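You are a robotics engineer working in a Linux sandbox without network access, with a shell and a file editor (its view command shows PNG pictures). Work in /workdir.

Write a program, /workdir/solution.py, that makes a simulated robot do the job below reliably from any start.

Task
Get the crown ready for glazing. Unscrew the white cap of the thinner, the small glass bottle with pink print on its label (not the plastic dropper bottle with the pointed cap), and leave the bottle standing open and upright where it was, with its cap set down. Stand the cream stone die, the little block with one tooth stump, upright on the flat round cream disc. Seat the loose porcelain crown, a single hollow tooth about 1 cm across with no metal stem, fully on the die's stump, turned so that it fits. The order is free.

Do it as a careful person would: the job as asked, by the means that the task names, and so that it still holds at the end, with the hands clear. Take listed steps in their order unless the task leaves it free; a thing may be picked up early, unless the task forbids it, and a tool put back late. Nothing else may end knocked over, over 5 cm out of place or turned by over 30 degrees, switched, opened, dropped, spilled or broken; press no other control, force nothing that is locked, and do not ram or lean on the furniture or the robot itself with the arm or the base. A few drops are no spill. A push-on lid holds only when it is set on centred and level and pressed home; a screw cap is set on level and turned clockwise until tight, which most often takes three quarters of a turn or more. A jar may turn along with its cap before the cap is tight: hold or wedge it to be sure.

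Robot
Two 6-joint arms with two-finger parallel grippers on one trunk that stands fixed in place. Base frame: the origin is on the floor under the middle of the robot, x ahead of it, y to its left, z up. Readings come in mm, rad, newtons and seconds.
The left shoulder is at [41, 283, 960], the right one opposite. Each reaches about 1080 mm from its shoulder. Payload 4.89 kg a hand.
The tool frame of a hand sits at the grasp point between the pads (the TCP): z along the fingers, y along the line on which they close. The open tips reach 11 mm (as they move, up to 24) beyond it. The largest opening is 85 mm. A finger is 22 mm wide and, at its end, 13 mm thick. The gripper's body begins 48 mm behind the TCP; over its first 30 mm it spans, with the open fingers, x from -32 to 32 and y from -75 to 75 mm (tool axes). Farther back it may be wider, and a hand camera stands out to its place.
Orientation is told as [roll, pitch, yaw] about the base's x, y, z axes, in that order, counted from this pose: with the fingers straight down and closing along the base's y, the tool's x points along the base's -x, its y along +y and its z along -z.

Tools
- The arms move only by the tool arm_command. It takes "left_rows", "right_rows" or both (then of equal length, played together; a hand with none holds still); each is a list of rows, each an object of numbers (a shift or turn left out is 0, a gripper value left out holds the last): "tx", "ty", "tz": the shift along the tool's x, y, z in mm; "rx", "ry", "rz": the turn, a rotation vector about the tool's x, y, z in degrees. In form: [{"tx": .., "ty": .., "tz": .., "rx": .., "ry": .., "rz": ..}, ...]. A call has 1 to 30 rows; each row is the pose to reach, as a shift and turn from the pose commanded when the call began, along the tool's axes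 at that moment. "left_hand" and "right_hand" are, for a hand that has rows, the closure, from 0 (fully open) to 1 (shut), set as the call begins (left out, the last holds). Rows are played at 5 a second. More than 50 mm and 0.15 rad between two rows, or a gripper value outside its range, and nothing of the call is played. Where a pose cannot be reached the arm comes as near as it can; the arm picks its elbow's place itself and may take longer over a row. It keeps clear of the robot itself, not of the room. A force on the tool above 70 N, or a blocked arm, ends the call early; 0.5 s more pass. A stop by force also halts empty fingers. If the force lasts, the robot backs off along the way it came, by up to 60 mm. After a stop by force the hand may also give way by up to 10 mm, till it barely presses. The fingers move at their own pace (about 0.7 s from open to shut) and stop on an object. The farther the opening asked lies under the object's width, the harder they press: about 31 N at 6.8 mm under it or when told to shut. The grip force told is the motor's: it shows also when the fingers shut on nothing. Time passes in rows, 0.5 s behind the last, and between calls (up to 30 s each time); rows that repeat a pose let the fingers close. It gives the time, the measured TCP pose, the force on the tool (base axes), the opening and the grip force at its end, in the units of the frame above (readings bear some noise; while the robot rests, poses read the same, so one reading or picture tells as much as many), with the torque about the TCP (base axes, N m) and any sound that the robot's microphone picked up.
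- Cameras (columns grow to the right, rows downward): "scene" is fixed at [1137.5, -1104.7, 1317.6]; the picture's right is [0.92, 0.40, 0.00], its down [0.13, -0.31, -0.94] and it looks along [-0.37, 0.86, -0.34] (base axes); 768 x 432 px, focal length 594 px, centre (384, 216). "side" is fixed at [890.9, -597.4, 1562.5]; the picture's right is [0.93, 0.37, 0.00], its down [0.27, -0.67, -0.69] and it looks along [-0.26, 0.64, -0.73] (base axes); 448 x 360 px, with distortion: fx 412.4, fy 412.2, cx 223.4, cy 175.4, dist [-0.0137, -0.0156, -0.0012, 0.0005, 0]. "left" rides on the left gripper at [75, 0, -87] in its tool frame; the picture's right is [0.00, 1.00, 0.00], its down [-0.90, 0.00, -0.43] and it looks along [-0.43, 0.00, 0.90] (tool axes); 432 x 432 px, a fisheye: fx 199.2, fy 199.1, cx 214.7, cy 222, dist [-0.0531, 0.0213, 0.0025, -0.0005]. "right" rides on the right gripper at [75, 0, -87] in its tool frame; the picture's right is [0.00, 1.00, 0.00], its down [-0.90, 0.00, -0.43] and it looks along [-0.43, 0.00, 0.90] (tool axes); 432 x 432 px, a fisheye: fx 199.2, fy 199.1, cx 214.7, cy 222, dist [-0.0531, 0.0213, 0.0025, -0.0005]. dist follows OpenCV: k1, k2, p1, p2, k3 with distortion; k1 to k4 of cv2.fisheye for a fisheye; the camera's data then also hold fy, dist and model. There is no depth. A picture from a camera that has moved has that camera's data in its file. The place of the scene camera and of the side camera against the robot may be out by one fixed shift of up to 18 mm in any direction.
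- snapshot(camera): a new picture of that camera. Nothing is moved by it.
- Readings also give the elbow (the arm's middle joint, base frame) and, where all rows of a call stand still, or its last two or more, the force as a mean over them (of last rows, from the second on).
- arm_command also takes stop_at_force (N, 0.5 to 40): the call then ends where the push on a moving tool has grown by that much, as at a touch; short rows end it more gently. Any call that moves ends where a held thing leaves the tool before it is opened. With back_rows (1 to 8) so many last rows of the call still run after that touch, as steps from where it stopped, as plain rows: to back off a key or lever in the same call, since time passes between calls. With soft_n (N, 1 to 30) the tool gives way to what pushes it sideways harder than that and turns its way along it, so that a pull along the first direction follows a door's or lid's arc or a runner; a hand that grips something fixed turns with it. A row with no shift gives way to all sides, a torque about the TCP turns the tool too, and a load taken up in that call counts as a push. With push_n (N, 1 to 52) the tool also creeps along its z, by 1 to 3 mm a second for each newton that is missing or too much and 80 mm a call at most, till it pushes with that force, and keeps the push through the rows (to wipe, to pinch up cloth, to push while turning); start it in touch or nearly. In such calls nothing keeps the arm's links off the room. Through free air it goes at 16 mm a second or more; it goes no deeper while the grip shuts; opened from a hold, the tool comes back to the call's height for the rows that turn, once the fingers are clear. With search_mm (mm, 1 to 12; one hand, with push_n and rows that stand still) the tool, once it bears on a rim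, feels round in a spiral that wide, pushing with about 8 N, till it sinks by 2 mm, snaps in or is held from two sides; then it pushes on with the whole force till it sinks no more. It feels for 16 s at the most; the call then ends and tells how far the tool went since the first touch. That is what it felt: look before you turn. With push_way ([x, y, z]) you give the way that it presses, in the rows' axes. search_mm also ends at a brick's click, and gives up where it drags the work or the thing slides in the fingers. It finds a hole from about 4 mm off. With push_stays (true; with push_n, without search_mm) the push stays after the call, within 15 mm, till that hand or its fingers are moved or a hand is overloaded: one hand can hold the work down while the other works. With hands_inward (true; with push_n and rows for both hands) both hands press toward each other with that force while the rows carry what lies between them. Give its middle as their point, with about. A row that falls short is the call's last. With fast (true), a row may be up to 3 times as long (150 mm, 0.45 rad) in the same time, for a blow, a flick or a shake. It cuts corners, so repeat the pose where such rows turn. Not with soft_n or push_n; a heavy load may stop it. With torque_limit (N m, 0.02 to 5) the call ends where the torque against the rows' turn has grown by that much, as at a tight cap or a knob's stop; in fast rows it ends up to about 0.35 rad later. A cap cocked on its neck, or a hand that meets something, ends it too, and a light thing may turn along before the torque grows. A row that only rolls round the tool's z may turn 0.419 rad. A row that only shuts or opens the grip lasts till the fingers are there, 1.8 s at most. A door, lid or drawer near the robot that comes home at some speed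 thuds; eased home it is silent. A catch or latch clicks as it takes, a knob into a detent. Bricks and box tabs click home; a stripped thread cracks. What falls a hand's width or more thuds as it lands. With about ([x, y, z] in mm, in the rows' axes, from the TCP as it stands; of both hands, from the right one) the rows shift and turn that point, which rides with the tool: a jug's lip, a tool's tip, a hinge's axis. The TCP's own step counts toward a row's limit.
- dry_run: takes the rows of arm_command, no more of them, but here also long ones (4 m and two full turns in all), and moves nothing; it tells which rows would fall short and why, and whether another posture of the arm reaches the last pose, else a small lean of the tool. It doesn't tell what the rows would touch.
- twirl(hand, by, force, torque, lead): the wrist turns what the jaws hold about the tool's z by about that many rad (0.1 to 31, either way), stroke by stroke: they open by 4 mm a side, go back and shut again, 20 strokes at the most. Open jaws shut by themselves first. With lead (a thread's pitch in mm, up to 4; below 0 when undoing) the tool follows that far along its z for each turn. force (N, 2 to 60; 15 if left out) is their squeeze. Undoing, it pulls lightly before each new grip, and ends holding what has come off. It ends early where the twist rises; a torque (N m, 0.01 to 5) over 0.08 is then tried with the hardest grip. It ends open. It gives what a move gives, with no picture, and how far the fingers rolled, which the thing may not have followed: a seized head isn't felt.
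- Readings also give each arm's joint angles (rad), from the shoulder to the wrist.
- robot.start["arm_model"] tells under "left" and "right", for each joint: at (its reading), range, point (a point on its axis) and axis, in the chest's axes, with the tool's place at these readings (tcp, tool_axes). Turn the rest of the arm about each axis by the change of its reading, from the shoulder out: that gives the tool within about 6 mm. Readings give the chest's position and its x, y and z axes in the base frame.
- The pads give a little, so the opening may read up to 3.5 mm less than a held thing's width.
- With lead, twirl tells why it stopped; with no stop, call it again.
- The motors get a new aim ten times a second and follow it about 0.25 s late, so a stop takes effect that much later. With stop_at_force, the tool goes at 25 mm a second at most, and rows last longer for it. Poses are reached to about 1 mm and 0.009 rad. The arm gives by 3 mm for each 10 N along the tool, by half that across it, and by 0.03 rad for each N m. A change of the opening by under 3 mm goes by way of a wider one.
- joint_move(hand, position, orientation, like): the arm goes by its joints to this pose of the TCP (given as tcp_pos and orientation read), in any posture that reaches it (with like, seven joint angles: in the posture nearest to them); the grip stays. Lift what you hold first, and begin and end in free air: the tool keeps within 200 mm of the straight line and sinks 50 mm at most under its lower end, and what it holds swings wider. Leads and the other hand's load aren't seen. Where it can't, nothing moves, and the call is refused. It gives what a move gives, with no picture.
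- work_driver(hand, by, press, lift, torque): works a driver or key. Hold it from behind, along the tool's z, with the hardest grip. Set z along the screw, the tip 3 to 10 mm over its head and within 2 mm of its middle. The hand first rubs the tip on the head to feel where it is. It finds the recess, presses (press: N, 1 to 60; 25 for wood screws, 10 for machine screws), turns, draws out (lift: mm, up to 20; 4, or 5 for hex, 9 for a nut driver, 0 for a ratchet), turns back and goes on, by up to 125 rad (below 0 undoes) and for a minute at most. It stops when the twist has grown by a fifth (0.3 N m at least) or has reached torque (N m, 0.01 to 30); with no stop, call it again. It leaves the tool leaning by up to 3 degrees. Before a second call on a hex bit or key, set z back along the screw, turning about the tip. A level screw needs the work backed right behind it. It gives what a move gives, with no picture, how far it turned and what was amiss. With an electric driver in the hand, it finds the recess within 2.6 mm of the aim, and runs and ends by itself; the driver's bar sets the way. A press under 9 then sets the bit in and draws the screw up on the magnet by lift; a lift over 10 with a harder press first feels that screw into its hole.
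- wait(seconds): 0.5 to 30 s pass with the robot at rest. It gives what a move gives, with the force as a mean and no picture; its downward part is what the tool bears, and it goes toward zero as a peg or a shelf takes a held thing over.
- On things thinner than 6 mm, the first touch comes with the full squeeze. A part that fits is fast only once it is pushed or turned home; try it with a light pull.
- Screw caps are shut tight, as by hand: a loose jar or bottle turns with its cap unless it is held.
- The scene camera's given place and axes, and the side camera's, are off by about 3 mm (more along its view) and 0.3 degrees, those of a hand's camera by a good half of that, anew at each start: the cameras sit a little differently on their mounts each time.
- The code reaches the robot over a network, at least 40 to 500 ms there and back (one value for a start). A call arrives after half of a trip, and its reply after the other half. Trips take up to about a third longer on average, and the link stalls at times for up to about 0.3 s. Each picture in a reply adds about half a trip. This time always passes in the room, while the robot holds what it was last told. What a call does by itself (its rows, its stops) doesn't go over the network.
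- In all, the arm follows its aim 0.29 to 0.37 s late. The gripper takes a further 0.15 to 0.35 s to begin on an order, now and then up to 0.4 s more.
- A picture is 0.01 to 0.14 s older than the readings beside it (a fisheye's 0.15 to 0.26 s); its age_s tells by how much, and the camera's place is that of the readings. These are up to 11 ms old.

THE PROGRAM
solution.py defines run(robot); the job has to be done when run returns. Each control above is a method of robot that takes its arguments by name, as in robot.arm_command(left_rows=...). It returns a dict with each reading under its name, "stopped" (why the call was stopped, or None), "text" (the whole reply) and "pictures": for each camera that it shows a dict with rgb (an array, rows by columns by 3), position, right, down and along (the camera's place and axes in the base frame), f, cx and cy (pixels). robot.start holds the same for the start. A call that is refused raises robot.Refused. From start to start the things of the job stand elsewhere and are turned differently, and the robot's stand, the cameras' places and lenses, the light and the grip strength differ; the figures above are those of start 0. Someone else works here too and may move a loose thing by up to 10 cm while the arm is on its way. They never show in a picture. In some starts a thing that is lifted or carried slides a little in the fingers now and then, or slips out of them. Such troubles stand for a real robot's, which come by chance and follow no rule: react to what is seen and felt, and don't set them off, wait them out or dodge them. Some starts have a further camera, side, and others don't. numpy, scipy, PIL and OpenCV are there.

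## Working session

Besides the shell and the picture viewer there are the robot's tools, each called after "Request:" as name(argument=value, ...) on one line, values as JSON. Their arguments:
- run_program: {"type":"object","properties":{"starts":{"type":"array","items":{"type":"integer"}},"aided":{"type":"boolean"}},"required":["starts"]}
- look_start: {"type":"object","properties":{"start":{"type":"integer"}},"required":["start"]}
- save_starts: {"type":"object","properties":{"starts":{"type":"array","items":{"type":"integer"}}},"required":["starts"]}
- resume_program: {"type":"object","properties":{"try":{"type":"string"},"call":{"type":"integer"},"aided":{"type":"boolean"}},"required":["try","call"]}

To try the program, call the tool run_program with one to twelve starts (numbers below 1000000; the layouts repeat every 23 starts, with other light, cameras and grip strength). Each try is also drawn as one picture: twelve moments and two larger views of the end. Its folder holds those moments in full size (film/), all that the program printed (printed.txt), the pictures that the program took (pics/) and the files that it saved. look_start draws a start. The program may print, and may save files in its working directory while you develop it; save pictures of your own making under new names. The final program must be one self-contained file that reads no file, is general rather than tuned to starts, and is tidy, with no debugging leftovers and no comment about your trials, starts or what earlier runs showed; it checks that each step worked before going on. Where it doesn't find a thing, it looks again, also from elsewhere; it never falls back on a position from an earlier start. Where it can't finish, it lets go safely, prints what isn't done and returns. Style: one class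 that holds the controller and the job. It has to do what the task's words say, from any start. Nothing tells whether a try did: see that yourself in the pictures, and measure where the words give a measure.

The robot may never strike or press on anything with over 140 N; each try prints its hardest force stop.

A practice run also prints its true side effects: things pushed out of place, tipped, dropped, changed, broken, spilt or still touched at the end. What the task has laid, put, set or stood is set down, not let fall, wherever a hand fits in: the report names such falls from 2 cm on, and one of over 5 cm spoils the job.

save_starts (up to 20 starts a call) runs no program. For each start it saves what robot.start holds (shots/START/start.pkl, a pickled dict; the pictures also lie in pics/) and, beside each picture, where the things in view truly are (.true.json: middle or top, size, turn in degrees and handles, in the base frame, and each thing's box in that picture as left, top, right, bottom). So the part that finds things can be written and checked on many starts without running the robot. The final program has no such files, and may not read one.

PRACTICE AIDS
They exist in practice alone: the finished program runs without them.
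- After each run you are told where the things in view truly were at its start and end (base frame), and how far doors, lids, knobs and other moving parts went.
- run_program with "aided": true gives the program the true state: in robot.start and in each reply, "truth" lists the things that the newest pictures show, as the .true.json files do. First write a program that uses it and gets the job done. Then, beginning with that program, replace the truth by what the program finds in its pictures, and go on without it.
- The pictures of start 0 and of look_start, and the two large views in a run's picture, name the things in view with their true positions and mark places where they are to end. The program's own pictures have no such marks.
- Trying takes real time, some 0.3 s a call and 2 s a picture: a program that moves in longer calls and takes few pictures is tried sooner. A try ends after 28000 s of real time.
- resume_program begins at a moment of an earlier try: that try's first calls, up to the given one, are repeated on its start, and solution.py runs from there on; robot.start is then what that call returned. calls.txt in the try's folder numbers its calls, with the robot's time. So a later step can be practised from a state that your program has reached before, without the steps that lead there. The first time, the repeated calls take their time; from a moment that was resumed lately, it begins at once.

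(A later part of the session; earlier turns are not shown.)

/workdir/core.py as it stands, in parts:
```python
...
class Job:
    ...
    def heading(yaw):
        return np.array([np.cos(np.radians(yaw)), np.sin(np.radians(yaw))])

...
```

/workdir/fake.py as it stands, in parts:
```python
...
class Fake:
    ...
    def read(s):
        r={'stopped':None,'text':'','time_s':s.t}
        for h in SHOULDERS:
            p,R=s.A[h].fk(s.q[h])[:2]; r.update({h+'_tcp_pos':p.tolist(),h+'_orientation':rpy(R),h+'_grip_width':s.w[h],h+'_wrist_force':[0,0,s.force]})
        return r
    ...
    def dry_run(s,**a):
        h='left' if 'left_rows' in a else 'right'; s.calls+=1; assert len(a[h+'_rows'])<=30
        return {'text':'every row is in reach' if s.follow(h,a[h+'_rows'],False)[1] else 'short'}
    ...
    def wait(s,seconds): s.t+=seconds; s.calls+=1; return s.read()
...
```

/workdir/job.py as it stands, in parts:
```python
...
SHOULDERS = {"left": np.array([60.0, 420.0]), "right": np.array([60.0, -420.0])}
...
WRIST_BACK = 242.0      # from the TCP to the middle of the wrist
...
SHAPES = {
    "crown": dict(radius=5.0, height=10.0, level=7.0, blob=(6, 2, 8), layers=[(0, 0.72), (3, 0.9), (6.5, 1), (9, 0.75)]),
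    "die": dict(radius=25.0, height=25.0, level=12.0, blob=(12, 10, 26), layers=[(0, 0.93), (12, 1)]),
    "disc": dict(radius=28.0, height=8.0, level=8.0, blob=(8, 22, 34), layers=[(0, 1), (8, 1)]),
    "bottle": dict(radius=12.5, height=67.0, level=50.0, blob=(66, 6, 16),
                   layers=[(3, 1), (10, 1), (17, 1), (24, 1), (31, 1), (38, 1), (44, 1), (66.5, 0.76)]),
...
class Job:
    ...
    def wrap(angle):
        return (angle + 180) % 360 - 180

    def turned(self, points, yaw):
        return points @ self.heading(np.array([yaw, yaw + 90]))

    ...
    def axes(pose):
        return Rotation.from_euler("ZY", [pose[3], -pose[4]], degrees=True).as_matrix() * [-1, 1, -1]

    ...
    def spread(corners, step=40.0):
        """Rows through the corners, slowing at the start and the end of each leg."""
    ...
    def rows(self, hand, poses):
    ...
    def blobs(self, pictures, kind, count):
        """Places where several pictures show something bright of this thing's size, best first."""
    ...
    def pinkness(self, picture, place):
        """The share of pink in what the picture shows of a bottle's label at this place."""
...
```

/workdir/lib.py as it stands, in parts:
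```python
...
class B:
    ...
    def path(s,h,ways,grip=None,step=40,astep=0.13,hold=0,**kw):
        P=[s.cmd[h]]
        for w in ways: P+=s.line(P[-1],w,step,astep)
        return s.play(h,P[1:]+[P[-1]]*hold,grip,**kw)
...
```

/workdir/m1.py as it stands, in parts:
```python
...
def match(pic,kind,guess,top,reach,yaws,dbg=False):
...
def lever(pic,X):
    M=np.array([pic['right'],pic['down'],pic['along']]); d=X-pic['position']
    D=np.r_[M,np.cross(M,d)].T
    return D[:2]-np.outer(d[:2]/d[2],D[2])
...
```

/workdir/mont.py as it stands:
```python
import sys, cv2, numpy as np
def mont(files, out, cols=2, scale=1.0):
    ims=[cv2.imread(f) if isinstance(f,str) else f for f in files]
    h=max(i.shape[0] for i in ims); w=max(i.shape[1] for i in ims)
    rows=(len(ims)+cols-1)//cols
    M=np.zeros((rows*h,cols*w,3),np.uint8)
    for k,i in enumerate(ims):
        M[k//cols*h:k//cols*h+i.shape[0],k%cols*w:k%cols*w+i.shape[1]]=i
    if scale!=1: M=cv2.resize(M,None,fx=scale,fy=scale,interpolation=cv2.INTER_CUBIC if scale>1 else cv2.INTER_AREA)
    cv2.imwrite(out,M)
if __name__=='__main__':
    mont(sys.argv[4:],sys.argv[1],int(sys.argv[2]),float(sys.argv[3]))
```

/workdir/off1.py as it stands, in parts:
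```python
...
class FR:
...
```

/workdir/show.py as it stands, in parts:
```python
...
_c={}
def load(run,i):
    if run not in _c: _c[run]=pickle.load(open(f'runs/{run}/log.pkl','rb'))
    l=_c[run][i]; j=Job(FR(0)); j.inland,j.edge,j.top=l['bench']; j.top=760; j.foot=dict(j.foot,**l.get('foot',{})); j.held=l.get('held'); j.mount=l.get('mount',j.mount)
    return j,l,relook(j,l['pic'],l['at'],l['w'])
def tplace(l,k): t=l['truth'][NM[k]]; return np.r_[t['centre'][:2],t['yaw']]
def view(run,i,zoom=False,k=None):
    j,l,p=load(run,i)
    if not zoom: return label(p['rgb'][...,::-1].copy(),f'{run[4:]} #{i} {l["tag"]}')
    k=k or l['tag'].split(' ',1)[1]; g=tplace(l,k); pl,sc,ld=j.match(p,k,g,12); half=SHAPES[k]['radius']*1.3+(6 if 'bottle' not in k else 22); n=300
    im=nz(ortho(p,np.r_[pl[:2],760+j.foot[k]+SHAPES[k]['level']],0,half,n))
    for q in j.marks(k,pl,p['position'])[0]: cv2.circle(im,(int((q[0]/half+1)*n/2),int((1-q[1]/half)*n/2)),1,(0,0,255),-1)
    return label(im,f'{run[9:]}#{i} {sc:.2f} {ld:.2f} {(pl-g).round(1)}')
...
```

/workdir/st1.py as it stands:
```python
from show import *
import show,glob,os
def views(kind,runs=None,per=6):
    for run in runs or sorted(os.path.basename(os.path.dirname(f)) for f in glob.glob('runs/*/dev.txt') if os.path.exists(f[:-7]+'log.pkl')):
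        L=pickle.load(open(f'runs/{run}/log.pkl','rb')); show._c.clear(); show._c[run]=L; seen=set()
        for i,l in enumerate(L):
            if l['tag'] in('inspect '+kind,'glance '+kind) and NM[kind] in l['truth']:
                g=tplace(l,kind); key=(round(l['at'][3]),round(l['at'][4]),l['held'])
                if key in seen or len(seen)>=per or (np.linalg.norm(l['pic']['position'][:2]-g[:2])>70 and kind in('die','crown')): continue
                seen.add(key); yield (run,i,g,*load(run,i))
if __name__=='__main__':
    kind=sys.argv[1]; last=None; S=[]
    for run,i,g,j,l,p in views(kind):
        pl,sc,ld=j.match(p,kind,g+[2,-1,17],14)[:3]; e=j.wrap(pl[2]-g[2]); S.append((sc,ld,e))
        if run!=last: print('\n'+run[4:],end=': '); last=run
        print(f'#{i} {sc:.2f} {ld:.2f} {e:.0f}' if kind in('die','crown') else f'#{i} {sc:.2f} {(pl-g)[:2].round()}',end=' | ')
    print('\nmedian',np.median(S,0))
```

View /workdir/v/a.png

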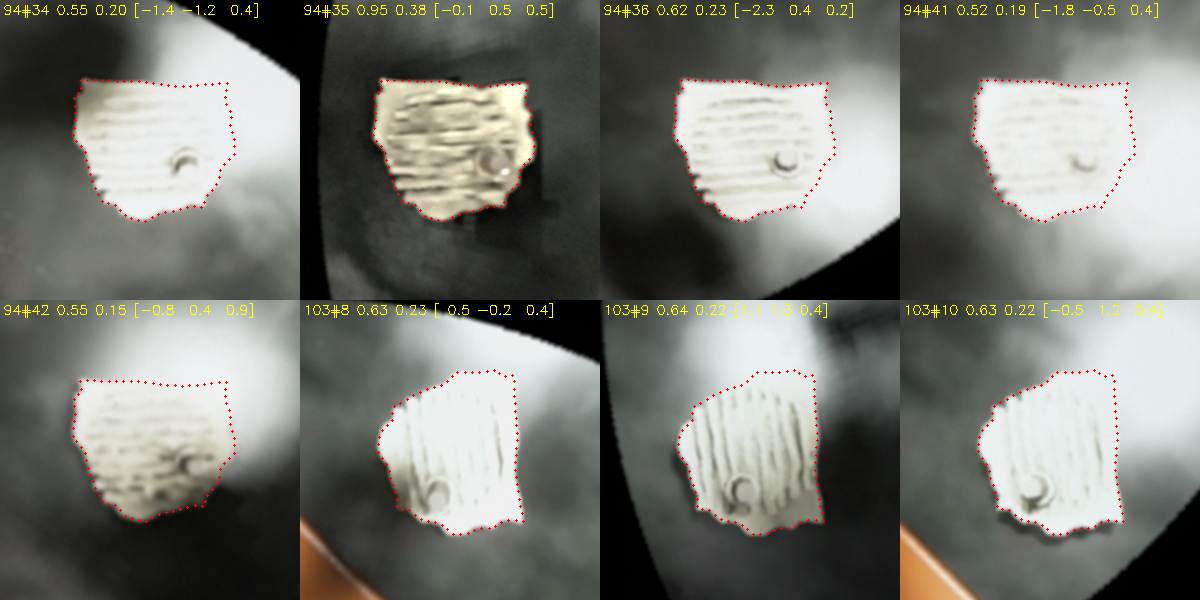

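```bash
cd /workdir; cat > neg1.py <<'E'
from st1 import *
rng=np.random.default_rng(0)
runs=sorted(os.path.basename(os.path.dirname(f)) for f in glob.glob('runs/019*/dev.txt'))
for kind,offs in(('die',(22,45)),('disc',(20,45)),('bottle',(20,40)),('crown',(22,30))):
    P=[];N=[]
    for run,i,g,j,l,p in views(kind,runs,4):
        P.append(j.match(p,kind,g+[2,-1,17],12)[1:])
        for _ in range(2):
            q=g+np.r_[j.heading(rng.uniform(0,360))*rng.uniform(*offs),0]; r=j.match(p,kind,q,12)
            if np.linalg.norm((r[0]-g)[:2])>4: N.append(r[1:])
    P,N=np.array(P),np.array(N)
    print(kind,'pos lowest',P[np.argsort(P.sum(1))[:8]].round(2).tolist()); print('   neg highest',len(N),N[np.argsort(-N.sum(1))[:8]].round(2).tolist(),'max',N.max(0))
E
cat > sv3.py <<'E'
from show import *
import glob,os,show
for run in sys.argv[1:] or sorted(os.path.basename(os.path.dirname(f)) for f in glob.glob('runs/019*/dev.txt')):
    show._c.clear(); pics=[load(run,i)[2] for i in range(8)]; j,l,p=load(run,7); s=run[4:]
    for k in('die','disc','bottle'):
        T=tplace(l,k); R=[]
        for g in j.blobs(pics,k,8):
            near = sorted(pics, key=lambda picture: np.linalg.norm(picture["position"][:2] - g[:2]))[:4]
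            fits = sorted(((picture, *j.match(picture, k, g, 9)) for picture in near), key=lambda fit: -fit[2])[:2]
            R.append((np.linalg.norm((fits[0][1]-T)[:2])<8,round(float(fits[0][2]+fits[1][2])/2,2),round(float(fits[0][3]+fits[1][3])/2,2),round(np.linalg.norm((fits[0][1]-fits[1][1])[:2])),round(abs(j.wrap(fits[0][1][2]-fits[1][1][2]))) if k=='die' else round(float(max(j.pinkness(f[0],f[1]) for f in fits)),2)))
        s+=f'\n   {k} true {[r[1:] for r in R if r[0]][:1]} false {sorted([r[1:] for r in R if not r[0]],reverse=True)[:3]}'
        j.things[k]=T
    print(s)
E
python neg1.py > f1.out 2>&1 & python sv3.py > f2.out 2>&1; wait; cat f1.out f2.out
```

```text
die pos lowest [[0.6299999952316284, 0.09000000357627869], [0.6100000143051147, 0.11999999731779099], [0.5299999713897705, 0.1899999976158142], [0.5899999737739563, 0.1899999976158142], [0.6200000047683716, 0.18000000715255737], [0.6299999952316284, 0.20000000298023224], [0.6299999952316284, 0.20000000298023224], [0.6100000143051147, 0.23000000417232513]]
   neg highest 96 [[0.5299999713897705, 0.019999999552965164], [0.5, 0.03999999910593033], [0.49000000953674316, 0.05000000074505806], [0.4399999976158142, 0.07000000029802322], [0.4000000059604645, 0.07999999821186066], [0.46000000834465027, 0.019999999552965164], [0.4300000071525574, 0.03999999910593033], [0.4099999964237213, 0.03999999910593033]] max [0.53 0.08]
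disc pos lowest [[0.8199999928474426, 0.8199999928474426], [0.8799999952316284, 0.8799999952316284], [0.8899999856948853, 0.8899999856948853], [0.9100000262260437, 0.9100000262260437], [0.9100000262260437, 0.9100000262260437], [0.9399999976158142, 0.9399999976158142], [0.9399999976158142, 0.9399999976158142], [0.9399999976158142, 0.9399999976158142]]
   neg highest 46 [[0.3499999940395355, 0.3499999940395355], [0.3199999928474426, 0.3199999928474426], [0.3199999928474426, 0.3199999928474426], [0.30000001192092896, 0.30000001192092896], [0.28999999165534973, 0.28999999165534973], [0.27000001072883606, 0.27000001072883606], [0.27000001072883606, 0.27000001072883606], [0.27000001072883606, 0.27000001072883606]] max [0.35 0.35]
bottle pos lowest [[0.44999998807907104, 0.44999998807907104], [0.4699999988079071, 0.4699999988079071], [0.47999998927116394, 0.47999998927116394], [0.47999998927116394, 0.47999998927116394], [0.5, 0.5], [0.5400000214576721, 0.5400000214576721], [0.5699999928474426, 0.5699999928474426], [0.5799999833106995, 0.5799999833106995]]
   neg highest 89 [[0.5699999928474426, 0.5699999928474426], [0.5699999928474426, 0.5699999928474426], [0.550000011920929, 0.550000011920929], [0.5400000214576721, 0.5400000214576721], [0.5299999713897705, 0.5299999713897705], [0.5299999713897705, 0.5299999713897705], [0.5199999809265137, 0.5199999809265137], [0.5099999904632568, 0.5099999904632568]] max [0.57 0.57]
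crown pos lowest [[0.4099999964237213, 0.05999999865889549], [0.46000000834465027, 0.07000000029802322], [0.6100000143051147, 0.09000000357627869], [0.7400000095367432, 0.019999999552965164], [0.6600000262260437, 0.14000000059604645], [0.7400000095367432, 0.07999999821186066], [0.75, 0.07999999821186066], [0.7799999713897705, 0.05999999865889549]]
   neg highest 84 [[0.4000000059604645, 0.0], [0.3700000047683716, 0.029999999329447746], [0.38999998569488525, 0.009999999776482582], [0.3799999952316284, 0.009999999776482582], [0.3499999940395355, 0.029999999329447746], [0.3499999940395355, 0.019999999552965164], [0.33000001311302185, 0.03999999910593033], [0.3499999940395355, 0.009999999776482582]] max [0.4  0.05]
start100
   die true [(0.85, 0.21, 1, 1)] false [(0.46, 0.02, 7, 56), (0.46, 0.0, 1, 10), (0.42, 0.02, 7, 179)]
   disc true [(0.91, 0.91, 1, 0.0)] false [(0.32, 0.32, 29, 0.05), (0.31, 0.31, 9, 0.0), (0.31, 0.31, 2, 0.0)]
   bottle true [(0.85, 0.85, 1, 0.22)] false [(0.42, 0.42, 17, 0.0), (0.4, 0.4, 11, 0.0), (0.38, 0.38, 4, 0.0)]
start101
   die true [(0.92, 0.25, 1, 2)] false [(0.56, 0.02, 8, 86), (0.55, 0.02, 12, 40), (0.51, 0.04, 18, 78)]
   disc true [(0.98, 0.98, 1, 0.0)] false [(0.51, 0.51, 4, 0.0), (0.44, 0.44, 7, 0.1), (0.38, 0.38, 3, 0.0)]
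   bottle true [(0.9, 0.9, 1, 0.3)] false [(0.51, 0.51, 7, 0.0), (0.45, 0.45, 8, 0.0), (0.44, 0.44, 13, 0.0)]
start102
   die true [(0.95, 0.22, 1, 0)] false [(0.64, 0.03, 2, 39), (0.58, 0.01, 9, 164), (0.55, 0.03, 17, 159)]
   disc true [(0.99, 0.99, 1, 0.0)] false [(0.49, 0.49, 2, 0.0), (0.42, 0.42, 5, 0.02), (0.36, 0.36, 2, 0.0)]
   bottle true [(0.93, 0.93, 6, 0.29)] false [(0.43, 0.43, 4, 0.0), (0.41, 0.41, 1, 0.0), (0.4, 0.4, 14, 0.0)]
start103
   die true [(0.72, 0.14, 1, 0)] false [(0.58, 0.02, 8, 174), (0.55, 0.01, 10, 91), (0.47, 0.04, 7, 57)]
   disc true [(0.96, 0.96, 1, 0.04)] false [(0.59, 0.59, 4, 0.0), (0.4, 0.4, 2, 0.0), (0.38, 0.38, 16, 0.19)]
   bottle true [(0.81, 0.81, 3, 0.2)] false [(0.56, 0.56, 13, 0.0), (0.36, 0.36, 16, 0.0), (0.34, 0.34, 10, 0.0)]
start92
   die true [(0.94, 0.23, 3, 1)] false [(0.63, 0.02, 2, 17), (0.57, 0.03, 7, 41), (0.53, 0.04, 8, 57)]
   disc true [(0.97, 0.97, 2, 0.0)] false [(0.56, 0.56, 3, 0.0), (0.51, 0.51, 1, 0.0), (0.42, 0.42, 3, 0.0)]
   bottle true [(0.87, 0.87, 6, 0.31)] false [(0.55, 0.55, 10, 0.0), (0.51, 0.51, 10, 0.0), (0.45, 0.45, 13, 0.0)]
start93
   die true [(0.89, 0.1, 3, 93)] false [(0.61, 0.02, 6, 41), (0.55, 0.01, 15, 159), (0.52, 0.01, 6, 96)]
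   disc true [(0.97, 0.97, 1, 0.0)] false [(0.54, 0.54, 5, 0.0), (0.44, 0.44, 17, 0.0), (0.37, 0.37, 4, 0.0)]
   bottle true [(0.93, 0.93, 3, 0.3)] false [(0.43, 0.43, 1, 0.0), (0.41, 0.41, 9, 0.0), (0.41, 0.41, 6, 0.0)]
start94
   die true [(0.66, 0.13, 3, 3)] false [(0.49, 0.01, 1, 88), (0.46, 0.03, 9, 53), (0.41, 0.01, 10, 179)]
   disc true [(0.95, 0.95, 1, 0.0)] false [(0.35, 0.35, 2, 0.02), (0.31, 0.31, 2, 0.0), (0.3, 0.3, 4, 0.0)]
   bottle true [(0.83, 0.83, 2, 0.26)] false [(0.38, 0.38, 6, 0.0), (0.37, 0.37, 6, 0.0), (0.34, 0.34, 5, 0.0)]
start95
   die true [(0.91, 0.19, 5, 0)] false [(0.6, 0.02, 6, 38), (0.53, 0.03, 11, 118), (0.5, 0.02, 2, 17)]
   disc true [(0.97, 0.97, 6, 0.0)] false [(0.46, 0.46, 4, 0.0), (0.4, 0.4, 3, 0.04), (0.34, 0.34, 0, 0.02)]
   bottle true [(0.93, 0.93, 6, 0.34)] false [(0.44, 0.44, 19, 0.0), (0.44, 0.44, 15, 0.0), (0.42, 0.42, 10, 0.0)]
start96
   die true [(0.84, 0.16, 0, 2)] false [(0.59, 0.02, 4, 143), (0.55, 0.02, 10, 99), (0.54, 0.03, 10, 42)]
   disc true [(0.99, 0.99, 5, 0.0)] false [(0.46, 0.46, 8, 0.0), (0.39, 0.39, 5, 0.05), (0.37, 0.37, 7, 0.0)]
   bottle true [(0.94, 0.94, 0, 0.25)] false [(0.55, 0.55, 13, 0.0), (0.41, 0.41, 23, 0.0), (0.39, 0.39, 11, 0.0)]
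start97
   die true [(0.83, 0.09, 2, 0)] false [(0.53, 0.01, 4, 55), (0.5, 0.03, 12, 131), (0.45, 0.01, 27, 173)]
   disc true [(0.98, 0.98, 1, 0.0)] false [(0.43, 0.43, 3, 0.0), (0.37, 0.37, 15, 0.13), (0.33, 0.33, 2, 0.68)]
   bottle true [(0.9, 0.9, 2, 0.23)] false [(0.48, 0.48, 4, 0.07), (0.4, 0.4, 2, 0.0), (0.39, 0.39, 11, 0.0)]
start98
   die true [(0.93, 0.17, 2, 1)] false [(0.6, 0.01, 9, 175), (0.54, 0.0, 12, 167), (0.51, 0.03, 8, 57)]
   disc true [(0.97, 0.97, 2, 0.0)] false [(0.56, 0.56, 3, 0.0), (0.49, 0.49, 1, 0.0), (0.4, 0.4, 1, 0.0)]
   bottle true [(0.87, 0.87, 3, 0.27)] false [(0.53, 0.53, 12, 0.0), (0.39, 0.39, 10, 0.0), (0.39, 0.39, 9, 0.0)]
start99
   die true [(0.69, 0.12, 2, 1)] false [(0.51, 0.01, 2, 3), (0.5, 0.03, 18, 79), (0.5, 0.01, 16, 57)]
   disc true [(0.98, 0.98, 3, 0.0)] false [(0.42, 0.42, 5, 0.74), (0.4, 0.4, 1, 0.0), (0.32, 0.32, 0, 0.0)]
   bottle true [(0.91, 0.91, 0, 0.19)] false [(0.45, 0.45, 2, 0.0), (0.39, 0.39, 5, 0.0), (0.37, 0.37, 11, 0.0)]
```

```bash
cd /workdir; sed -n 118,128p runs/019_start99/calls.txt; cp solution.py sol_dev.py; cat > solution.py <<'E'
def run(robot):
    print(robot.start["text"][:900])
    for _ in range(2):
        r=robot.wait(seconds=0.5); print(r["right_tcp_pos"],r["right_orientation"],r["right_joint angles"])
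E
```

```text
118 215.1 s wait
119 215.2 s snapshot
120 215.4 s dry_run
121 219.6 s arm_command
122 220.8 s wait
123 221.9 s wait
124 222.0 s snapshot
125 222.3 s dry_run
126 225.5 s arm_command
127 227.4 s arm_command
128 229.0 s arm_command
```

Request:
resume_program(try="019_start99", call=126, aided=true)

```text
start 99: the program ran to its end; ended at 225 s after 2 calls; force stops 0; side effects: none; picture: runs/020_start99/film.png
truly, at the start (base frame, mm): thinner bottle middle [849.0, 42.0, 792.0], turned -45.0 degrees; stone die middle [568.0, 190.0, 773.0], turned -116.0 degrees; flat firing disc middle [888.0, -173.0, 764.0], turned 35.0 degrees; lamp head middle [695.0, 257.0, 1257.0], turned to -0.0 degrees (shut 0.0, open 35.0); upper lamp arm middle [620.0, 474.0, 1281.0], turned to -0.0 degrees (shut 0.0, open 45.0); syringe cap middle [636.0, 374.0, 767.0], turned 137.0 degrees; glaze syringe middle [673.0, 339.0, 767.0], turned 137.0 degrees; lower lamp arm middle [565.0, 619.0, 1046.0], turned to -0.0 degrees (shut 0.0, open 25.0); ceramic-tipped tweezers leaf middle [688.0, 352.0, 767.0], turned to 4.5 degrees (shut 0.0, open 4.0); ceramic-tipped tweezers middle [694.0, 351.0, 761.0], turned -45.0 degrees; porcelain crown middle [700.0, 177.0, 765.0], turned -45.0 degrees; syringe plunger middle [730.0, 285.0, 767.0], slid to -0.0 (shut 0.0, open 45.0); shade tab middle [634.0, 452.0, 767.0], turned 5.0 degrees; shade guide middle [706.0, 438.0, 766.0], turned 5.0 degrees; shade tab middle [784.0, 222.0, 762.0], turned 46.0 degrees; thin glaze brush middle [792.0, 318.0, 762.0], turned -47.0 degrees
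truly, at the end (base frame, mm): thinner bottle middle [849.0, 42.0, 792.0], turned -45.0 degrees; stone die middle [888.0, -171.0, 781.0], turned -93.0 degrees; flat firing disc middle [888.0, -173.0, 764.0], turned 35.0 degrees; lid middle [849.0, 42.0, 820.0], turned -45.0 degrees; blue spatula middle [954.0, 56.0, 762.0], turned 132.0 degrees; shade tab middle [866.0, 144.0, 762.0], turned 33.0 degrees; shade tab middle [876.0, 161.0, 762.0], turned 55.0 degrees; porcelain crown middle [892.0, -163.0, 791.0], turned -96.0 degrees; paper tissue middle [981.0, 144.0, 768.0]; blue spatula middle [999.0, 144.0, 771.0], turned 71.0 degrees; paper tissue middle [1009.0, 150.0, 769.0]; glass slab middle [1004.0, 158.0, 763.0], turned -52.0 degrees; shade tab middle [784.0, 222.0, 762.0], turned 46.0 degrees; locking tweezers leaf middle [1076.0, -61.0, 768.0], turned to 4.5 degrees (shut 0.0, open 4.0); locking tweezers middle [1072.0, -62.0, 761.0], turned 134.0 degrees; stirring stick middle [1115.0, 73.0, 820.0], turned 44.0 degrees
truly, parts that move: lamp head turns from 0 (shut) to 35 (open) degrees: -0 at the start, -0 to -0 on the way, -0 at the end; upper lamp arm turns from 0 (shut) to 45 (open) degrees: -0 at the start, -0 to -0 on the way, -0 at the end; lower lamp arm turns from 0 (shut) to 25 (open) degrees: -0 at the start, -0 to -0 on the way, -0 at the end; ceramic-tipped tweezers leaf turns from 0 (shut) to 4 (open) degrees: 4.5 at the start, 4.5 to 4.5 on the way, 4.5 at the end; syringe plunger slides from 0 (shut) to 45 (open) mm: -0 at the start, -0 to -0 on the way, -0 at the end; lamp swivel turns from 0 (shut) to 100 (open) degrees: -0 at the start, -0 to -0 on the way, -0 at the end; locking tweezers leaf turns from 0 (shut) to 4 (open) degrees: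 4.5 at the start, 4.5 to 4.5 on the way, 4.5 at the end
time_s: 223.2
left_tcp_pos: [329.7, 380.3, 1000.1]
left_orientation: [0.0, 0.0, 0.0]
left_wrist_force: [-0.4, 0.7, 0.3]
left_ft_torque: [-0.02, 0.02, -0.01]
left_grip_width: 85.2
left_grip_force: 0.1
left_joint angles: [-0.368, -0.628, 0.0, 2.356, 1.728, 1.571, -0.368]
left_elbow: [-171.3, 325.6, 1305.9]
right_tcp_pos: [845.6, 11.2, 859.4]
right_orientation: [0.009, -0.262, -1.375]
right_wrist_force: [0.1, 0.1, 0.0]
right_ft_torque: [-0.01, -0.01, -0.02]
right_grip_width: 27.8
right_grip_force: 0.1
right_joint angles: [0.421, 1.386, 0.0, 0.03, 1.367, 1.827, 1.801]
right_elbow: [438.4, -241.6, 1037.7]
right hand out of reach, approached as far as the arm can: row 12 (row 12: joint 3 at its end (1 is at the shoulder); short by 4.0 mm and 0.122 rad)
right joints allow a turn about the tool's z of: [1.222, -4.712]
chest position: [0.0, 0.0, 960.1]
chest axes: [[1.0, 0.0, 0.0], [0.0, 1.0, 0.0
[845.6, 11.2, 859.5] [0.009, -0.262, -1.375] [0.421, 1.386, 0.0, 0.03, 1.367, 1.827, 1.801]
[845.6, 11.2, 859.4] [0.009, -0.262, -1.375] [0.421, 1.386, 0.0, 0.03, 1.367, 1.827, 1.801]
```

```bash
cd /workdir; cat > d5.py <<'E'
def run(robot):
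    j=Job(robot); j.inland,j.edge,j.top=45,476,760
    j.at['right']=np.r_[robot.start['right_tcp_pos'],-15.,20.]; print(j.at)
    for goal in ([835,30,860,-135,10],[845,20,860,-135,10],[845,40,860,-135,10]):
        P=j.spread([j.at['right'],np.array(goal,float)],20)
        d=[round(np.linalg.norm((p[:3]-WRIST_BACK*j.axes(p)[:,2])[:2]-SHOULDERS['right'])) for p in P]
        print(d); print(robot.dry_run(right_rows=j.rows('right',P))['text'][:700])
E
cat job.py d5.py > solution.py; python - <<'E'
import pickle
L=pickle.load(open('/workdir/runs/019_start99/log.pkl','rb'))
for i in (19,20,21): print(L[i]['at'])
E
```

```text
[863.37535898  93.71673268 859.83117606  75.          20.        ]
[899.25544489  31.57060091 859.83117606 -15.          20.        ]
[ 799.51411329   -6.02459892  859.72488904 -135.           10.        ]
```

Request:
resume_program(try="019_start99", call=124, aided=true)

```text
start 99: the program ran to its end; ended at 220 s after 3 calls; force stops 0; side effects: none; picture: runs/021_start99/film.png
truly, at the start (base frame, mm): thinner bottle middle [849.0, 42.0, 792.0], turned -45.0 degrees; stone die middle [568.0, 190.0, 773.0], turned -116.0 degrees; flat firing disc middle [888.0, -173.0, 764.0], turned 35.0 degrees; lamp head middle [695.0, 257.0, 1257.0], turned to -0.0 degrees (shut 0.0, open 35.0); upper lamp arm middle [620.0, 474.0, 1281.0], turned to -0.0 degrees (shut 0.0, open 45.0); syringe cap middle [636.0, 374.0, 767.0], turned 137.0 degrees; glaze syringe middle [673.0, 339.0, 767.0], turned 137.0 degrees; lower lamp arm middle [565.0, 619.0, 1046.0], turned to -0.0 degrees (shut 0.0, open 25.0); ceramic-tipped tweezers leaf middle [688.0, 352.0, 767.0], turned to 4.5 degrees (shut 0.0, open 4.0); ceramic-tipped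 tweezers middle [694.0, 351.0, 761.0], turned -45.0 degrees; porcelain crown middle [700.0, 177.0, 765.0], turned -45.0 degrees; syringe plunger middle [730.0, 285.0, 767.0], slid to -0.0 (shut 0.0, open 45.0); shade tab middle [634.0, 452.0, 767.0], turned 5.0 degrees; shade guide middle [706.0, 438.0, 766.0], turned 5.0 degrees; shade tab middle [784.0, 222.0, 762.0], turned 46.0 degrees; thin glaze brush middle [792.0, 318.0, 762.0], turned -47.0 degrees
truly, at the end (base frame, mm): thinner bottle middle [849.0, 42.0, 792.0], turned -45.0 degrees; stone die middle [888.0, -171.0, 781.0], turned -93.0 degrees; flat firing disc middle [888.0, -173.0, 764.0], turned 35.0 degrees; lid middle [849.0, 42.0, 820.0], turned -45.0 degrees; blue spatula middle [954.0, 56.0, 762.0], turned 132.0 degrees; shade tab middle [866.0, 144.0, 762.0], turned 33.0 degrees; blue spatula middle [999.0, 144.0, 771.0], turned 71.0 degrees; paper tissue middle [981.0, 144.0, 768.0]; shade tab middle [876.0, 161.0, 762.0], turned 55.0 degrees; paper tissue middle [1009.0, 150.0, 769.0]; glass slab middle [1004.0, 158.0, 763.0], turned -52.0 degrees; porcelain crown middle [892.0, -163.0, 791.0], turned -96.0 degrees; locking tweezers leaf middle [1076.0, -61.0, 768.0], turned to 4.5 degrees (shut 0.0, open 4.0); stirring stick middle [1115.0, 73.0, 820.0], turned 44.0 degrees; locking tweezers middle [1072.0, -62.0, 761.0], turned 134.0 degrees; stirring stick middle [1124.0, 64.0, 819.0], turned 47.0 degrees
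truly, parts that move: lamp head turns from 0 (shut) to 35 (open) degrees: -0 at the start, -0 to -0 on the way, -0 at the end; upper lamp arm turns from 0 (shut) to 45 (open) degrees: -0 at the start, -0 to -0 on the way, -0 at the end; lower lamp arm turns from 0 (shut) to 25 (open) degrees: -0 at the start, -0 to -0 on the way, -0 at the end; ceramic-tipped tweezers leaf turns from 0 (shut) to 4 (open) degrees: 4.5 at the start, 4.5 to 4.5 on the way, 4.5 at the end; syringe plunger slides from 0 (shut) to 45 (open) mm: -0 at the start, -0 to -0 on the way, -0 at the end; lamp swivel turns from 0 (shut) to 100 (open) degrees: -0 at the start, -0 to -0 on the way, -0 at the end; locking tweezers leaf turns from 0 (shut) to 4 (open) degrees: 4.5 at the start, 4.5 to 4.5 on the way, 4.5 at the end
{'left': array([ 329.7,  380.4, 1000.3,    0. ,    0. ]), 'right': array([898.7,  32.1, 860.1, -15. ,  20. ])}
[898, 902, 906, 911, 915, 921, 926, 931, 936, 940, 943, 946, 947, 948, 948, 947, 945, 944, 942, 939, 937]
right hand would fall short: row 7, 8, 9, 10, 11, 12, 13, 14, 15, 16, 17, 18, 19, 20, 21 (row 7: joint 3 at its end (1 is at the shoulder); short by 1.0 mm and 0.105 rad; no clear posture reaches the last pose from here; it does with the tool turned by [0.367, -0.367, 0.0] rad about the base axes)
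[898, 902, 906, 911, 916, 921, 927, 932, 937, 941, 945, 948, 949, 950, 950, 950, 948, 947, 945, 943, 940]
right hand would fall short: row 7, 8, 9, 10, 11, 12, 13, 14, 15, 16, 17, 18, 19, 20, 21 (row 7: joint 3 at its end (1 is at the shoulder); short by 1.0 mm and 0.105 rad; no clear posture reaches the last pose from here; it does with the tool turned by [0.367, -0.367, 0.0] rad about the base axes)
[899, 903, 908, 913, 918, 924, 930, 936, 941, 946, 951, 954, 956, 958, 958, 958, 957, 956, 954, 953, 951]
right hand would fall short: row 6, 7, 8, 9, 10, 11, 12, 13, 14, 15, 16, 17, 18, 19, 20, 21 (row 6: joint 3 at its end (1 is at the shoulder); short by 1.0 mm and 0.052 rad; no clear posture reaches the last pose from here; it does with the tool turned by [0.367, -0.367, 0.0] rad about the base axes)
```

```bash
cd /workdir; cat > slip1.py <<'E'
import re,glob,sys,numpy as np
for f in sorted(glob.glob(sys.argv[1] if sys.argv[1:] else 'runs/01[69]*/dev.txt')):
    R={}
    for l in open(f):
        m=re.match(r'\d+\s+moved (.*?) \[.*?\] -> \[(.*?)\] (\S+) (\S+) held (\S+) tips \[(.*?)\]',l)
        if not m: continue
        name,c,yaw,tilt,held,t=m.groups(); c=np.array(eval('['+c+']')); t=np.array(t.split(),float)
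        if {'porcelain crown':'crown','stone die':'die','lid':'cap'}.get(name)==held: R.setdefault(held,[]).append((np.linalg.norm(c[:2]-t[:2]),c[2]-760-t[2],float(tilt)))
        elif held=='None': R.setdefault('FREE '+name,[]).append((0,0,float(tilt)))
    print(f[5:-8],' | '.join(f'{k} xy {min(a[0] for a in v):.1f}-{max(a[0] for a in v):.1f} z {min(a[1] for a in v):.1f}-{max(a[1] for a in v):.1f} t{max(a[2] for a in v):.0f}' if k[0]!='F' else k for k,v in R.items()))
E
python slip1.py
```

```text
016_start0 die xy 3.4-4.0 z 6.4-7.2 t0 | FREE lid | cap xy 0.3-0.4 z 5.3-5.4 t1
016_start1 die xy 4.1-4.7 z 10.8-11.8 t0 | FREE thinner bottle | FREE lid | cap xy 1.2-1.5 z 6.4-6.6 t0
016_start12 crown xy 0.3-1.0 z 3.3-4.1 t1 | die xy 3.5-3.8 z 9.7-10.2 t0 | FREE lid | cap xy 0.6-1.1 z 5.3-5.5 t1
016_start13 crown xy 0.3-1.2 z 3.2-3.9 t0 | die xy 3.0-3.7 z 9.3-10.3 t0 | FREE lid | cap xy 0.2-0.4 z 5.2-5.6 t1
016_start19 crown xy 1.3-1.5 z 3.8-4.3 t1 | die xy 3.3-4.3 z 10.7-11.6 t0 | FREE lid | cap xy 0.9-1.0 z 5.7-6.5 t0
016_start2 FREE stone die | die xy 1.3-2.2 z 7.5-8.1 t0 | FREE lid | cap xy 0.3-0.9 z 3.7-4.4 t0
016_start22 die xy 0.8-1.7 z 10.5-11.1 t0 | FREE lid | cap xy 0.3-0.4 z 5.5-6.1 t1
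016_start4 crown xy 0.1-0.5 z 3.5-3.7 t1 | die xy 3.7-4.4 z 8.9-9.6 t0
019_start100 crown xy 0.6-1.4 z 2.8-3.1 t1 | die xy 3.0-3.7 z 10.0-10.8 t0 | cap xy 1.1-1.5 z 5.5-5.8 t1
019_start101 crown xy 0.3-0.7 z 3.5-4.3 t1 | die xy 1.8-2.8 z 9.9-10.4 t0 | cap xy 0.8-0.8 z 6.4-7.1 t0
019_start102 FREE stone die | crown xy 0.1-0.9 z 3.1-3.6 t1 | die xy 3.6-4.2 z 9.1-9.8 t0 | cap xy 0.7-0.8 z 3.1-6.2 t1
019_start103 crown xy 0.3-0.6 z 3.2-3.6 t1 | die xy 2.2-3.3 z 8.5-9.4 t0 | cap xy 0.4-2.7 z 4.5-7.5 t1
019_start92 crown xy 0.8-1.2 z 3.4-3.8 t1 | die xy 1.2-1.6 z 6.9-7.5 t0 | cap xy 0.3-0.6 z 5.4-5.8 t1
019_start93 crown xy 0.8-1.1 z 3.6-4.3 t0 | die xy 3.2-4.3 z 9.3-9.8 t0 | cap xy 1.6-1.9 z 5.5-5.9 t0
019_start94 crown xy 0.2-1.7 z 3.5-4.6 t0 | die xy 2.2-2.9 z 9.2-9.8 t0 | cap xy 1.2-1.8 z 4.5-5.3 t1
019_start95 FREE stone die | crown xy 0.3-0.6 z 4.0-4.8 t1 | die xy 3.7-4.3 z 9.8-10.7 t0 | cap xy 0.1-2.4 z 3.0-6.1 t1
019_start96 crown xy 0.8-1.6 z 4.6-5.0 t1 | die xy 4.7-5.6 z 8.8-9.5 t0 | cap xy 1.0-1.9 z 6.2-6.5 t0
019_start97 crown xy 0.1-0.6 z 0.8-1.5 t1 | die xy 1.9-2.5 z 8.4-9.2 t0 | cap xy 1.0-1.1 z 6.7-6.8 t0
019_start98 crown xy 0.2-0.7 z 2.7-3.4 t1 | die xy 2.7-3.7 z 8.5-9.5 t0 | cap xy 0.6-0.8 z 6.2-6.3 t0
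019_start99 crown xy 0.1-0.7 z 3.3-3.7 t0 | die xy 2.7-3.2 z 10.9-12.0 t1 | cap xy 0.8-1.4 z 6.1-6.4 t1
```

```bash
cd /workdir; grep -v '  m ' runs/019_start97/dev.txt | cut -c1-170 | head -18; grep -h 'feel pick\|feel insert' runs/019*/dev.txt | cut -c1-80 | awk '{$1="";print}' | paste - - - | head -20; python - <<'E'
import pickle
for r in ('019_start92','019_start97','019_start100','019_start103'):
    L=pickle.load(open(f'/workdir/runs/{r}/log.pkl','rb')); print(r,len(L)-1,L[-1]['tag'])
E
```

```text
0 == prepare
44 feel touch_bench True off goal [-0.3 -1.3 49.9] F [-0.9, -0.7, 1.2]
45 survey {'die': [-1.0, 1.0, 2.0], 'disc': [-1.0, -1.0], 'bottle': [-3.0, -1.0], 'crown': [0.0, -1.0, 45.0]} top 759.9
45 == seat_crown
77 inspect die [ 1.   0.7 -0.1] mount [-0.4 -0.1 -0.1  0.1 -0.  -0.1]
121 inspect crown [ 0.3 -0.   2.1] mount [-0.6  1.9 -3.9 -1.1  0.9 -0.1]
134 feel pick False off goal [-0.6  0.2  0.7] F [0.0, 0.3, 0.3]
136 grip right 10.1 [697.2 179.8 786.9 -42.9  10. ]
137   moved porcelain crown [701.0, 178.0, 765.0] -> [700.0, 177.0, 784.0] -45.0 1 held crown tips [700.2 177.1  22.7]
142   moved porcelain crown [700.0, 177.0, 784.0] -> [777.0, 68.0, 785.0] -92.0 1 held crown tips [777.   68.1  23.8]
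145 glance die [ 0.9  0.3 -0.3]
151   moved porcelain crown [777.0, 67.0, 785.0] -> [765.0, 143.0, 793.0] 35.0 1 held crown tips [764.5 143.1  32.2]
158   moved porcelain crown [765.0, 144.0, 793.0] -> [765.0, 144.0, 783.0] 35.0 1 held crown tips [764.5 143.7  21.5]
158   ! ['heard: snap'] stopped in row 22 (right hand): the force on the tool changed by as much as was asked; the commanded pose now  tips [764.5 143.7  21.5] held crown
158 feel insert True off goal [-0.7 -0.1  4.5] F [-0.1, 0.7, 2.2]
163 == stand_die
171 glance disc [ 0.1 -0.2]
178 glance die [ 1.   0.6 -0.1]
 feel pick False off goal [0.3 0.1 0.5] F [0.2, 0.6, 0.2]	 feel insert True off goal [0.4 0.2 4.7] F [0.7, 0.0, 1.1]	 feel pick False off goal [ 0.2 -0.5 -0.2] F [0.4, -0.3, -0.2]
 feel pick False off goal [-0.2 0.1 -0.5] F [0.4, 0.1, 0.7]	 feel insert True off goal [0.1 0.1 4.7] F [0.1, -0.3, 0.4]	 feel pick False off goal [ 0.3 0.7 -0.2] F [-0.5, 0.1, -0.3]
 feel pick False off goal [0.5 0.6 0.5] F [0.4, -1.0, -0.1]	 feel insert True off goal [ 0.7 1.3 12. ] F [0.3, -0.5, 1.1]	 feel insert True off goal [-0.4 -0.9 12. ] F [0.9, 0.0, 1.5]
 feel insert True off goal [-0.4 -0.3 4.7] F [-0.7, -0.3, 1.1]	 feel pick False off goal [ 2. -1.7 0.4] F [0.2, -0.3, 0.2]	 feel pick False off goal [-0.7 -0.2 0.2] F [0.2, 0.1, -0.3]
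 feel insert True off goal [ 0. -0. 4.6] F [0.0, 0.5, 1.2]	 feel pick False off goal [-0.2 -0.1 0.1] F [-0.2, -0.2, 0.3]	 feel pick False off goal [-0.1 0.6 0.2] F [-0.3, 0.5, 0.6]
 feel insert True off goal [ 0.3 -0.6 4.7] F [0.0, 0.2, 0.8]	 feel pick False off goal [0.5 1.7 1.1] F [-0.2, 1.4, 1.4]	 feel pick False off goal [ 0. 1.5 -0.1] F [-0.7, -0.2, -0.6]
 feel insert True off goal [-0.1 0.1 4.5] F [1.4, 0.0, 0.5]	 feel pick False off goal [ 1.3 -0.9 0.6] F [0.5, -0.3, -0.7]	 feel pick False off goal [ 0. 0.1 -0.4] F [-0.3, -0.3, -0.8]
 feel pick False off goal [-0.4 -0.1 -0.3] F [-0.2, 0.2, -0.5]	 feel insert True off goal [-0.3 -0.2 4.9] F [0.3, 0.8, 0.2]	 feel pick False off goal [-0.2 0.1 0.4] F [0.0, 0.4, -0.2]
 feel pick False off goal [ 0. -0.3 -0.6] F [0.8, 0.3, 0.0]	 feel insert True off goal [ 0.1 -0.6 4.6] F [0.2, 0.1, -0.9]	 feel pick False off goal [-0.8 0.3 -0.2] F [-0.7, -0.1, 0.2]
 feel pick False off goal [ 0.5 0.6 -1. ] F [0.2, 0.6, 0.3]	 feel insert True off goal [-0.5 0.9 4.9] F [-0.1, 0.3, 0.7]	 feel pick False off goal [1.5 1.6 1. ] F [-0.4, -0.4, 0.0]
 feel pick False off goal [-0.6 0.2 0.7] F [0.0, 0.3, 0.3]	 feel insert True off goal [-0.7 -0.1 4.5] F [-0.1, 0.7, 2.2]	 feel pick False off goal [-0.7 -1. -0.7] F [0.4, 0.0, 0.1]
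 feel pick False off goal [-0.1 0.4 0.6] F [-0.3, 0.0, 0.2]	 feel insert True off goal [-0. -0.5 11.7] F [-0.1, -0.4, 1.7]	 feel insert True off goal [ 0.3 0.5 11.8] F [-0.2, 0.3, 1.1]
 feel insert True off goal [-0.5 0.1 12. ] F [-0.3, 0.1, 1.5]	 feel insert True off goal [-0.2 0.1 4.6] F [-0.4, -1.4, 1.3]	 feel pick False off goal [ 0.1 -0.4 1.1] F [0.4, -0.6, 1.0]
 feel pick False off goal [-0.6 -0.2 0. ] F [0.1, 0.4, -0.2]	 feel insert True off goal [-0.1 0.2 5. ] F [-0.2, -0.9, 0.5]	 feel pick False off goal [-0.2 -0.2 -1.2] F [-0.2, -0.3, 0.0]
019_start92 24 glance open bottle
019_start97 23 glance open bottle
019_start100 24 glance open bottle
019_start103 24 glance open bottle
```

```bash
cd /workdir; grep -v '  m ' runs/019_start98/dev.txt | cut -c1-170 | sed -n 3,28p;  python show.py 019_start92 24z 019_start97 23z 019_start100 24z 019_start103 24z 019_start92 24 019_start97 23 >/dev/null; python - <<'E'
from show import *
ims=[view(r,i,True) for r,i in(('019_start92',24),('019_start97',23),('019_start100',24),('019_start103',24))]+[cv2.resize(view(r,i),(300,300)) for r,i in(('019_start92',24),('019_start97',23),('019_start100',24),('019_start103',24))]
mont(ims,'v/a.png',4)
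E
```

```text
55 survey {'die': [-3.0, 0.0, 0.0], 'disc': [-2.0, 1.0], 'bottle': [-1.0, -2.0], 'crown': [-1.0, 0.0, 45.0]} top 759.8
55 == seat_crown
92 inspect die [-0.9 -1.5 -0.4] mount [-0.9 -0.2 -0.4  0.2 -0.2 -0.2]
124 inspect crown [-0.2 -0.7  2. ] mount [-1.1 -0.3 -0.9 -2.2  0.3  0.2]
139 feel pick False off goal [-0.1  0.4  0.6] F [-0.3, 0.0, 0.2]
141 grip right 9.9 [664.8  70.3 785.3  47.    0. ]
143   moved porcelain crown [665.0, 70.0, 765.0] -> [665.0, 70.0, 785.0] -45.0 1 held crown tips [665.6  70.1  22.2]
150   moved porcelain crown [665.0, 70.0, 785.0] -> [843.0, -135.0, 784.0] -92.0 0 held crown tips [ 842.8 -135.3   21.3]
153 glance die [-1.8 -1.9 -0.1]
158   moved porcelain crown [843.0, -136.0, 784.0] -> [793.0, -132.0, 794.0] -142.0 1 held crown tips [ 793.3 -132.    31. ]
164   moved porcelain crown [794.0, -132.0, 794.0] -> [794.0, -132.0, 790.0] -142.0 1 held crown tips [ 794.5 -132.3   26.9]
164 feel insert True off goal [-0.  -0.5 11.7] F [-0.1, -0.4, 1.7]
165   moved porcelain crown [794.0, -132.0, 790.0] -> [794.0, -130.0, 794.0] -142.0 1 held crown tips [ 794.1 -130.7   31.1]
169   moved porcelain crown [795.0, -132.0, 794.0] -> [796.0, -132.0, 790.0] -142.0 1 held crown tips [ 796.1 -132.4   27. ]
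169 feel insert True off goal [ 0.3  0.5 11.8] F [-0.2, 0.3, 1.1]
170   moved porcelain crown [796.0, -132.0, 790.0] -> [795.0, -134.0, 794.0] -141.0 1 held crown tips [ 795.5 -133.9   31. ]
171   moved porcelain crown [795.0, -134.0, 794.0] -> [793.0, -131.0, 794.0] -141.0 1 held crown tips [ 793.4 -130.9   31.1]
174   moved porcelain crown [793.0, -131.0, 794.0] -> [793.0, -130.0, 790.0] -141.0 1 held crown tips [ 793.  -130.4   27.2]
174 feel insert True off goal [-0.5  0.1 12. ] F [-0.3, 0.1, 1.5]
176   moved porcelain crown [793.0, -130.0, 790.0] -> [794.0, -131.0, 794.0] -142.0 1 held crown tips [ 793.8 -130.9   30.6]
182   moved porcelain crown [796.0, -131.0, 794.0] -> [795.0, -131.0, 783.0] -142.0 1 held crown tips [ 795.6 -130.6   19.8]
182   ! ['heard: snap'] stopped in row 20 (right hand): the force on the tool changed by as much as was asked; the commanded pose now  tips [ 795.6 -130.6   19.8] held cr
182 feel insert True off goal [-0.2  0.1  4.6] F [-0.4, -1.4, 1.3]
187 == stand_die
193 glance disc [-0.3  0. ]
199 glance die [-0.3 -1.6 -0.3]
```

View /workdir/v/a.png

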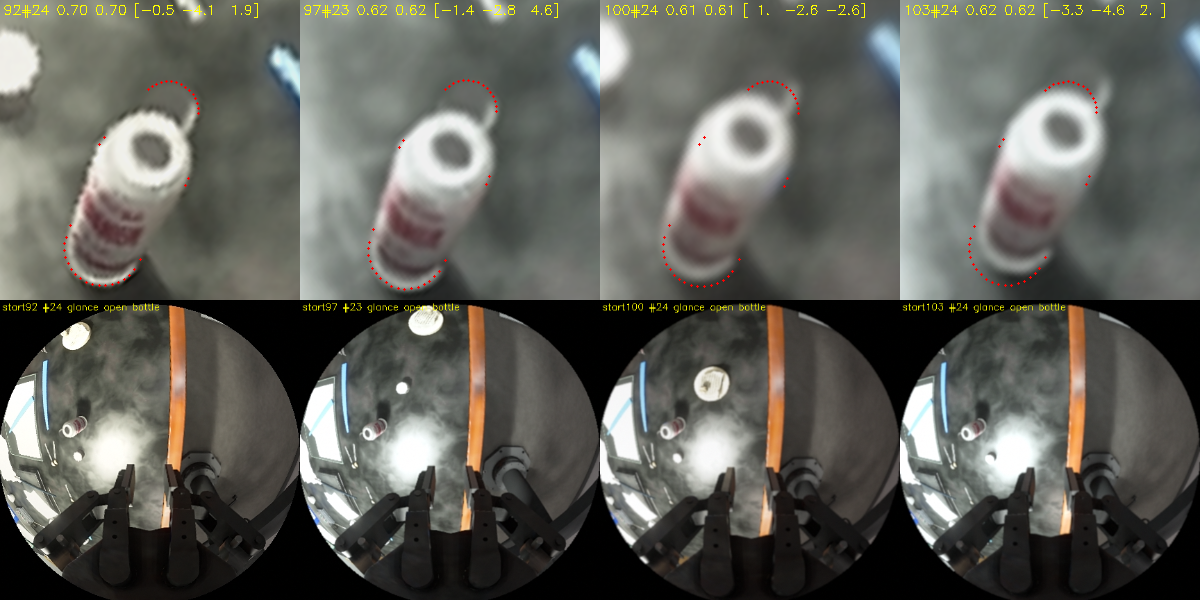

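```bash
cd /workdir; cat > cal2.py <<'E'
from show import *
import glob,os,show,re,job
S=[];B=[];Y=[]
for f in sorted(glob.glob('runs/019*/log.pkl')):
    run=f.split('/')[1]; L=pickle.load(open(f,'rb')); j=Job(FR(0))
    txt=open(f'runs/{run}/dev.txt').read()
    pairs={(tuple(l['truth']['stone die']['centre']),l['truth']['stone die']['yaw'],tuple(l['truth']['porcelain crown']['centre']),l['truth']['porcelain crown']['yaw']) for l in L if l['tag'] in('glance die','inspect bottle') and l['held'] is None and 'porcelain crown' in l['truth'] and l['truth']['porcelain crown']['centre'][2]>780}
    s=[j.turned(np.subtract(c,d)[:2],-y) for d,y,c,cy in pairs]; S+=s
    e=np.array(re.findall(r'inspect die \[(.*?)\]',txt)[-1].split(),float); y=[l['truth']['stone die']['yaw'] for l in L if l['tag']=='inspect die'][-1]
    B.append(np.r_[j.turned(e[:2],-y),e[2]]); Y.append(np.array(re.findall(r'inspect crown \[(.*?)\]',txt)[0].split(),float))
print('stump true',np.mean(S,0),np.std(S,0),len(S)); print('die bias',np.mean(B,0),np.std(B,0)); print('crown bias',np.mean(Y,0),np.std(Y,0))
V=[]
for f in sorted(glob.glob('runs/019*/log.pkl')):
    run=f.split('/')[1]; show._c.clear(); j,l,p=load(run,-1); V.append((j,l,p))
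base=[(3,1),(10,1),(17,1),(24,1),(31,1),(38,1),(44,1)]
for top in([],[(48,.9)],[(50,.9)],[(52,.8)],[(48,1)],[(54,.7)]):
    job.SHAPES['open bottle']['layers']=base+top
    R=[(lambda r:np.r_[r[1],(r[0]-tplace(l,'bottle'))[:2]+j.lever(p,'open bottle',r[0])@j.mount])(j.match(p,'open bottle',tplace(l,'bottle'),12)) for j,l,p in V]
    print(top,np.min(R,0),np.mean(R,0),np.std(R,0))
print('cap',[round(float(j.match(p,'cap',tplace(l,'cap'),12)[1]),2) for j,l,p in V])
for j,l,p in V: j.foot['die']=8
print('die on disc',[np.round(j.match(p,'die',tplace(l,'die'),12)[1:],2).tolist() for j,l,p in V])
E
python cal2.py
```

```text
stump true [-8.54  3.89] [0.46 0.5 ] 24
die bias [ 1.05  0.11 -0.01] [0.45 0.35 0.39]
crown bias [0.18 0.18 1.91] [0.39 0.45 0.38]
[] [ 0.77 -0.33 -0.82] [0.87 0.17 0.65] [0.05 0.27 0.72]
[(48, 0.9)] [ 0.81 -0.64 -1.69] [ 0.89 -0.15 -0.19] [0.04 0.29 0.75]
[(50, 0.9)] [ 0.81 -0.97 -2.54] [ 0.88 -0.45 -1.05] [0.04 0.3  0.75]
[(52, 0.8)] [ 0.8  -0.97 -2.58] [ 0.87 -0.44 -1.1 ] [0.04 0.31 0.74]
[(48, 1)] [ 0.82 -0.99 -2.48] [ 0.88 -0.52 -0.97] [0.04 0.29 0.75]
[(54, 0.7)] [ 0.77 -1.21 -2.73] [ 0.86 -0.63 -1.24] [0.05 0.37 0.75]
cap [0.59, 0.69, 0.91, 0.5, 0.72, 0.92, 0.55, 0.92, 0.92, 0.91, 0.61, 0.64]
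die on disc [[0.5899999737739563, 0.019999999552965164], [0.5799999833106995, 0.009999999776482582], [0.6000000238418579, 0.0], [0.0, 0.0], [0.5799999833106995, 0.03999999910593033], [0.6899999976158142, 0.019999999552965164], [0.5400000214576721, 0.009999999776482582], [0.5699999928474426, 0.029999999329447746], [0.4699999988079071, 0.0], [0.6200000047683716, 0.029999999329447746], [0.5899999737739563, 0.009999999776482582], [0.5899999737739563, 0.009999999776482582]]
```

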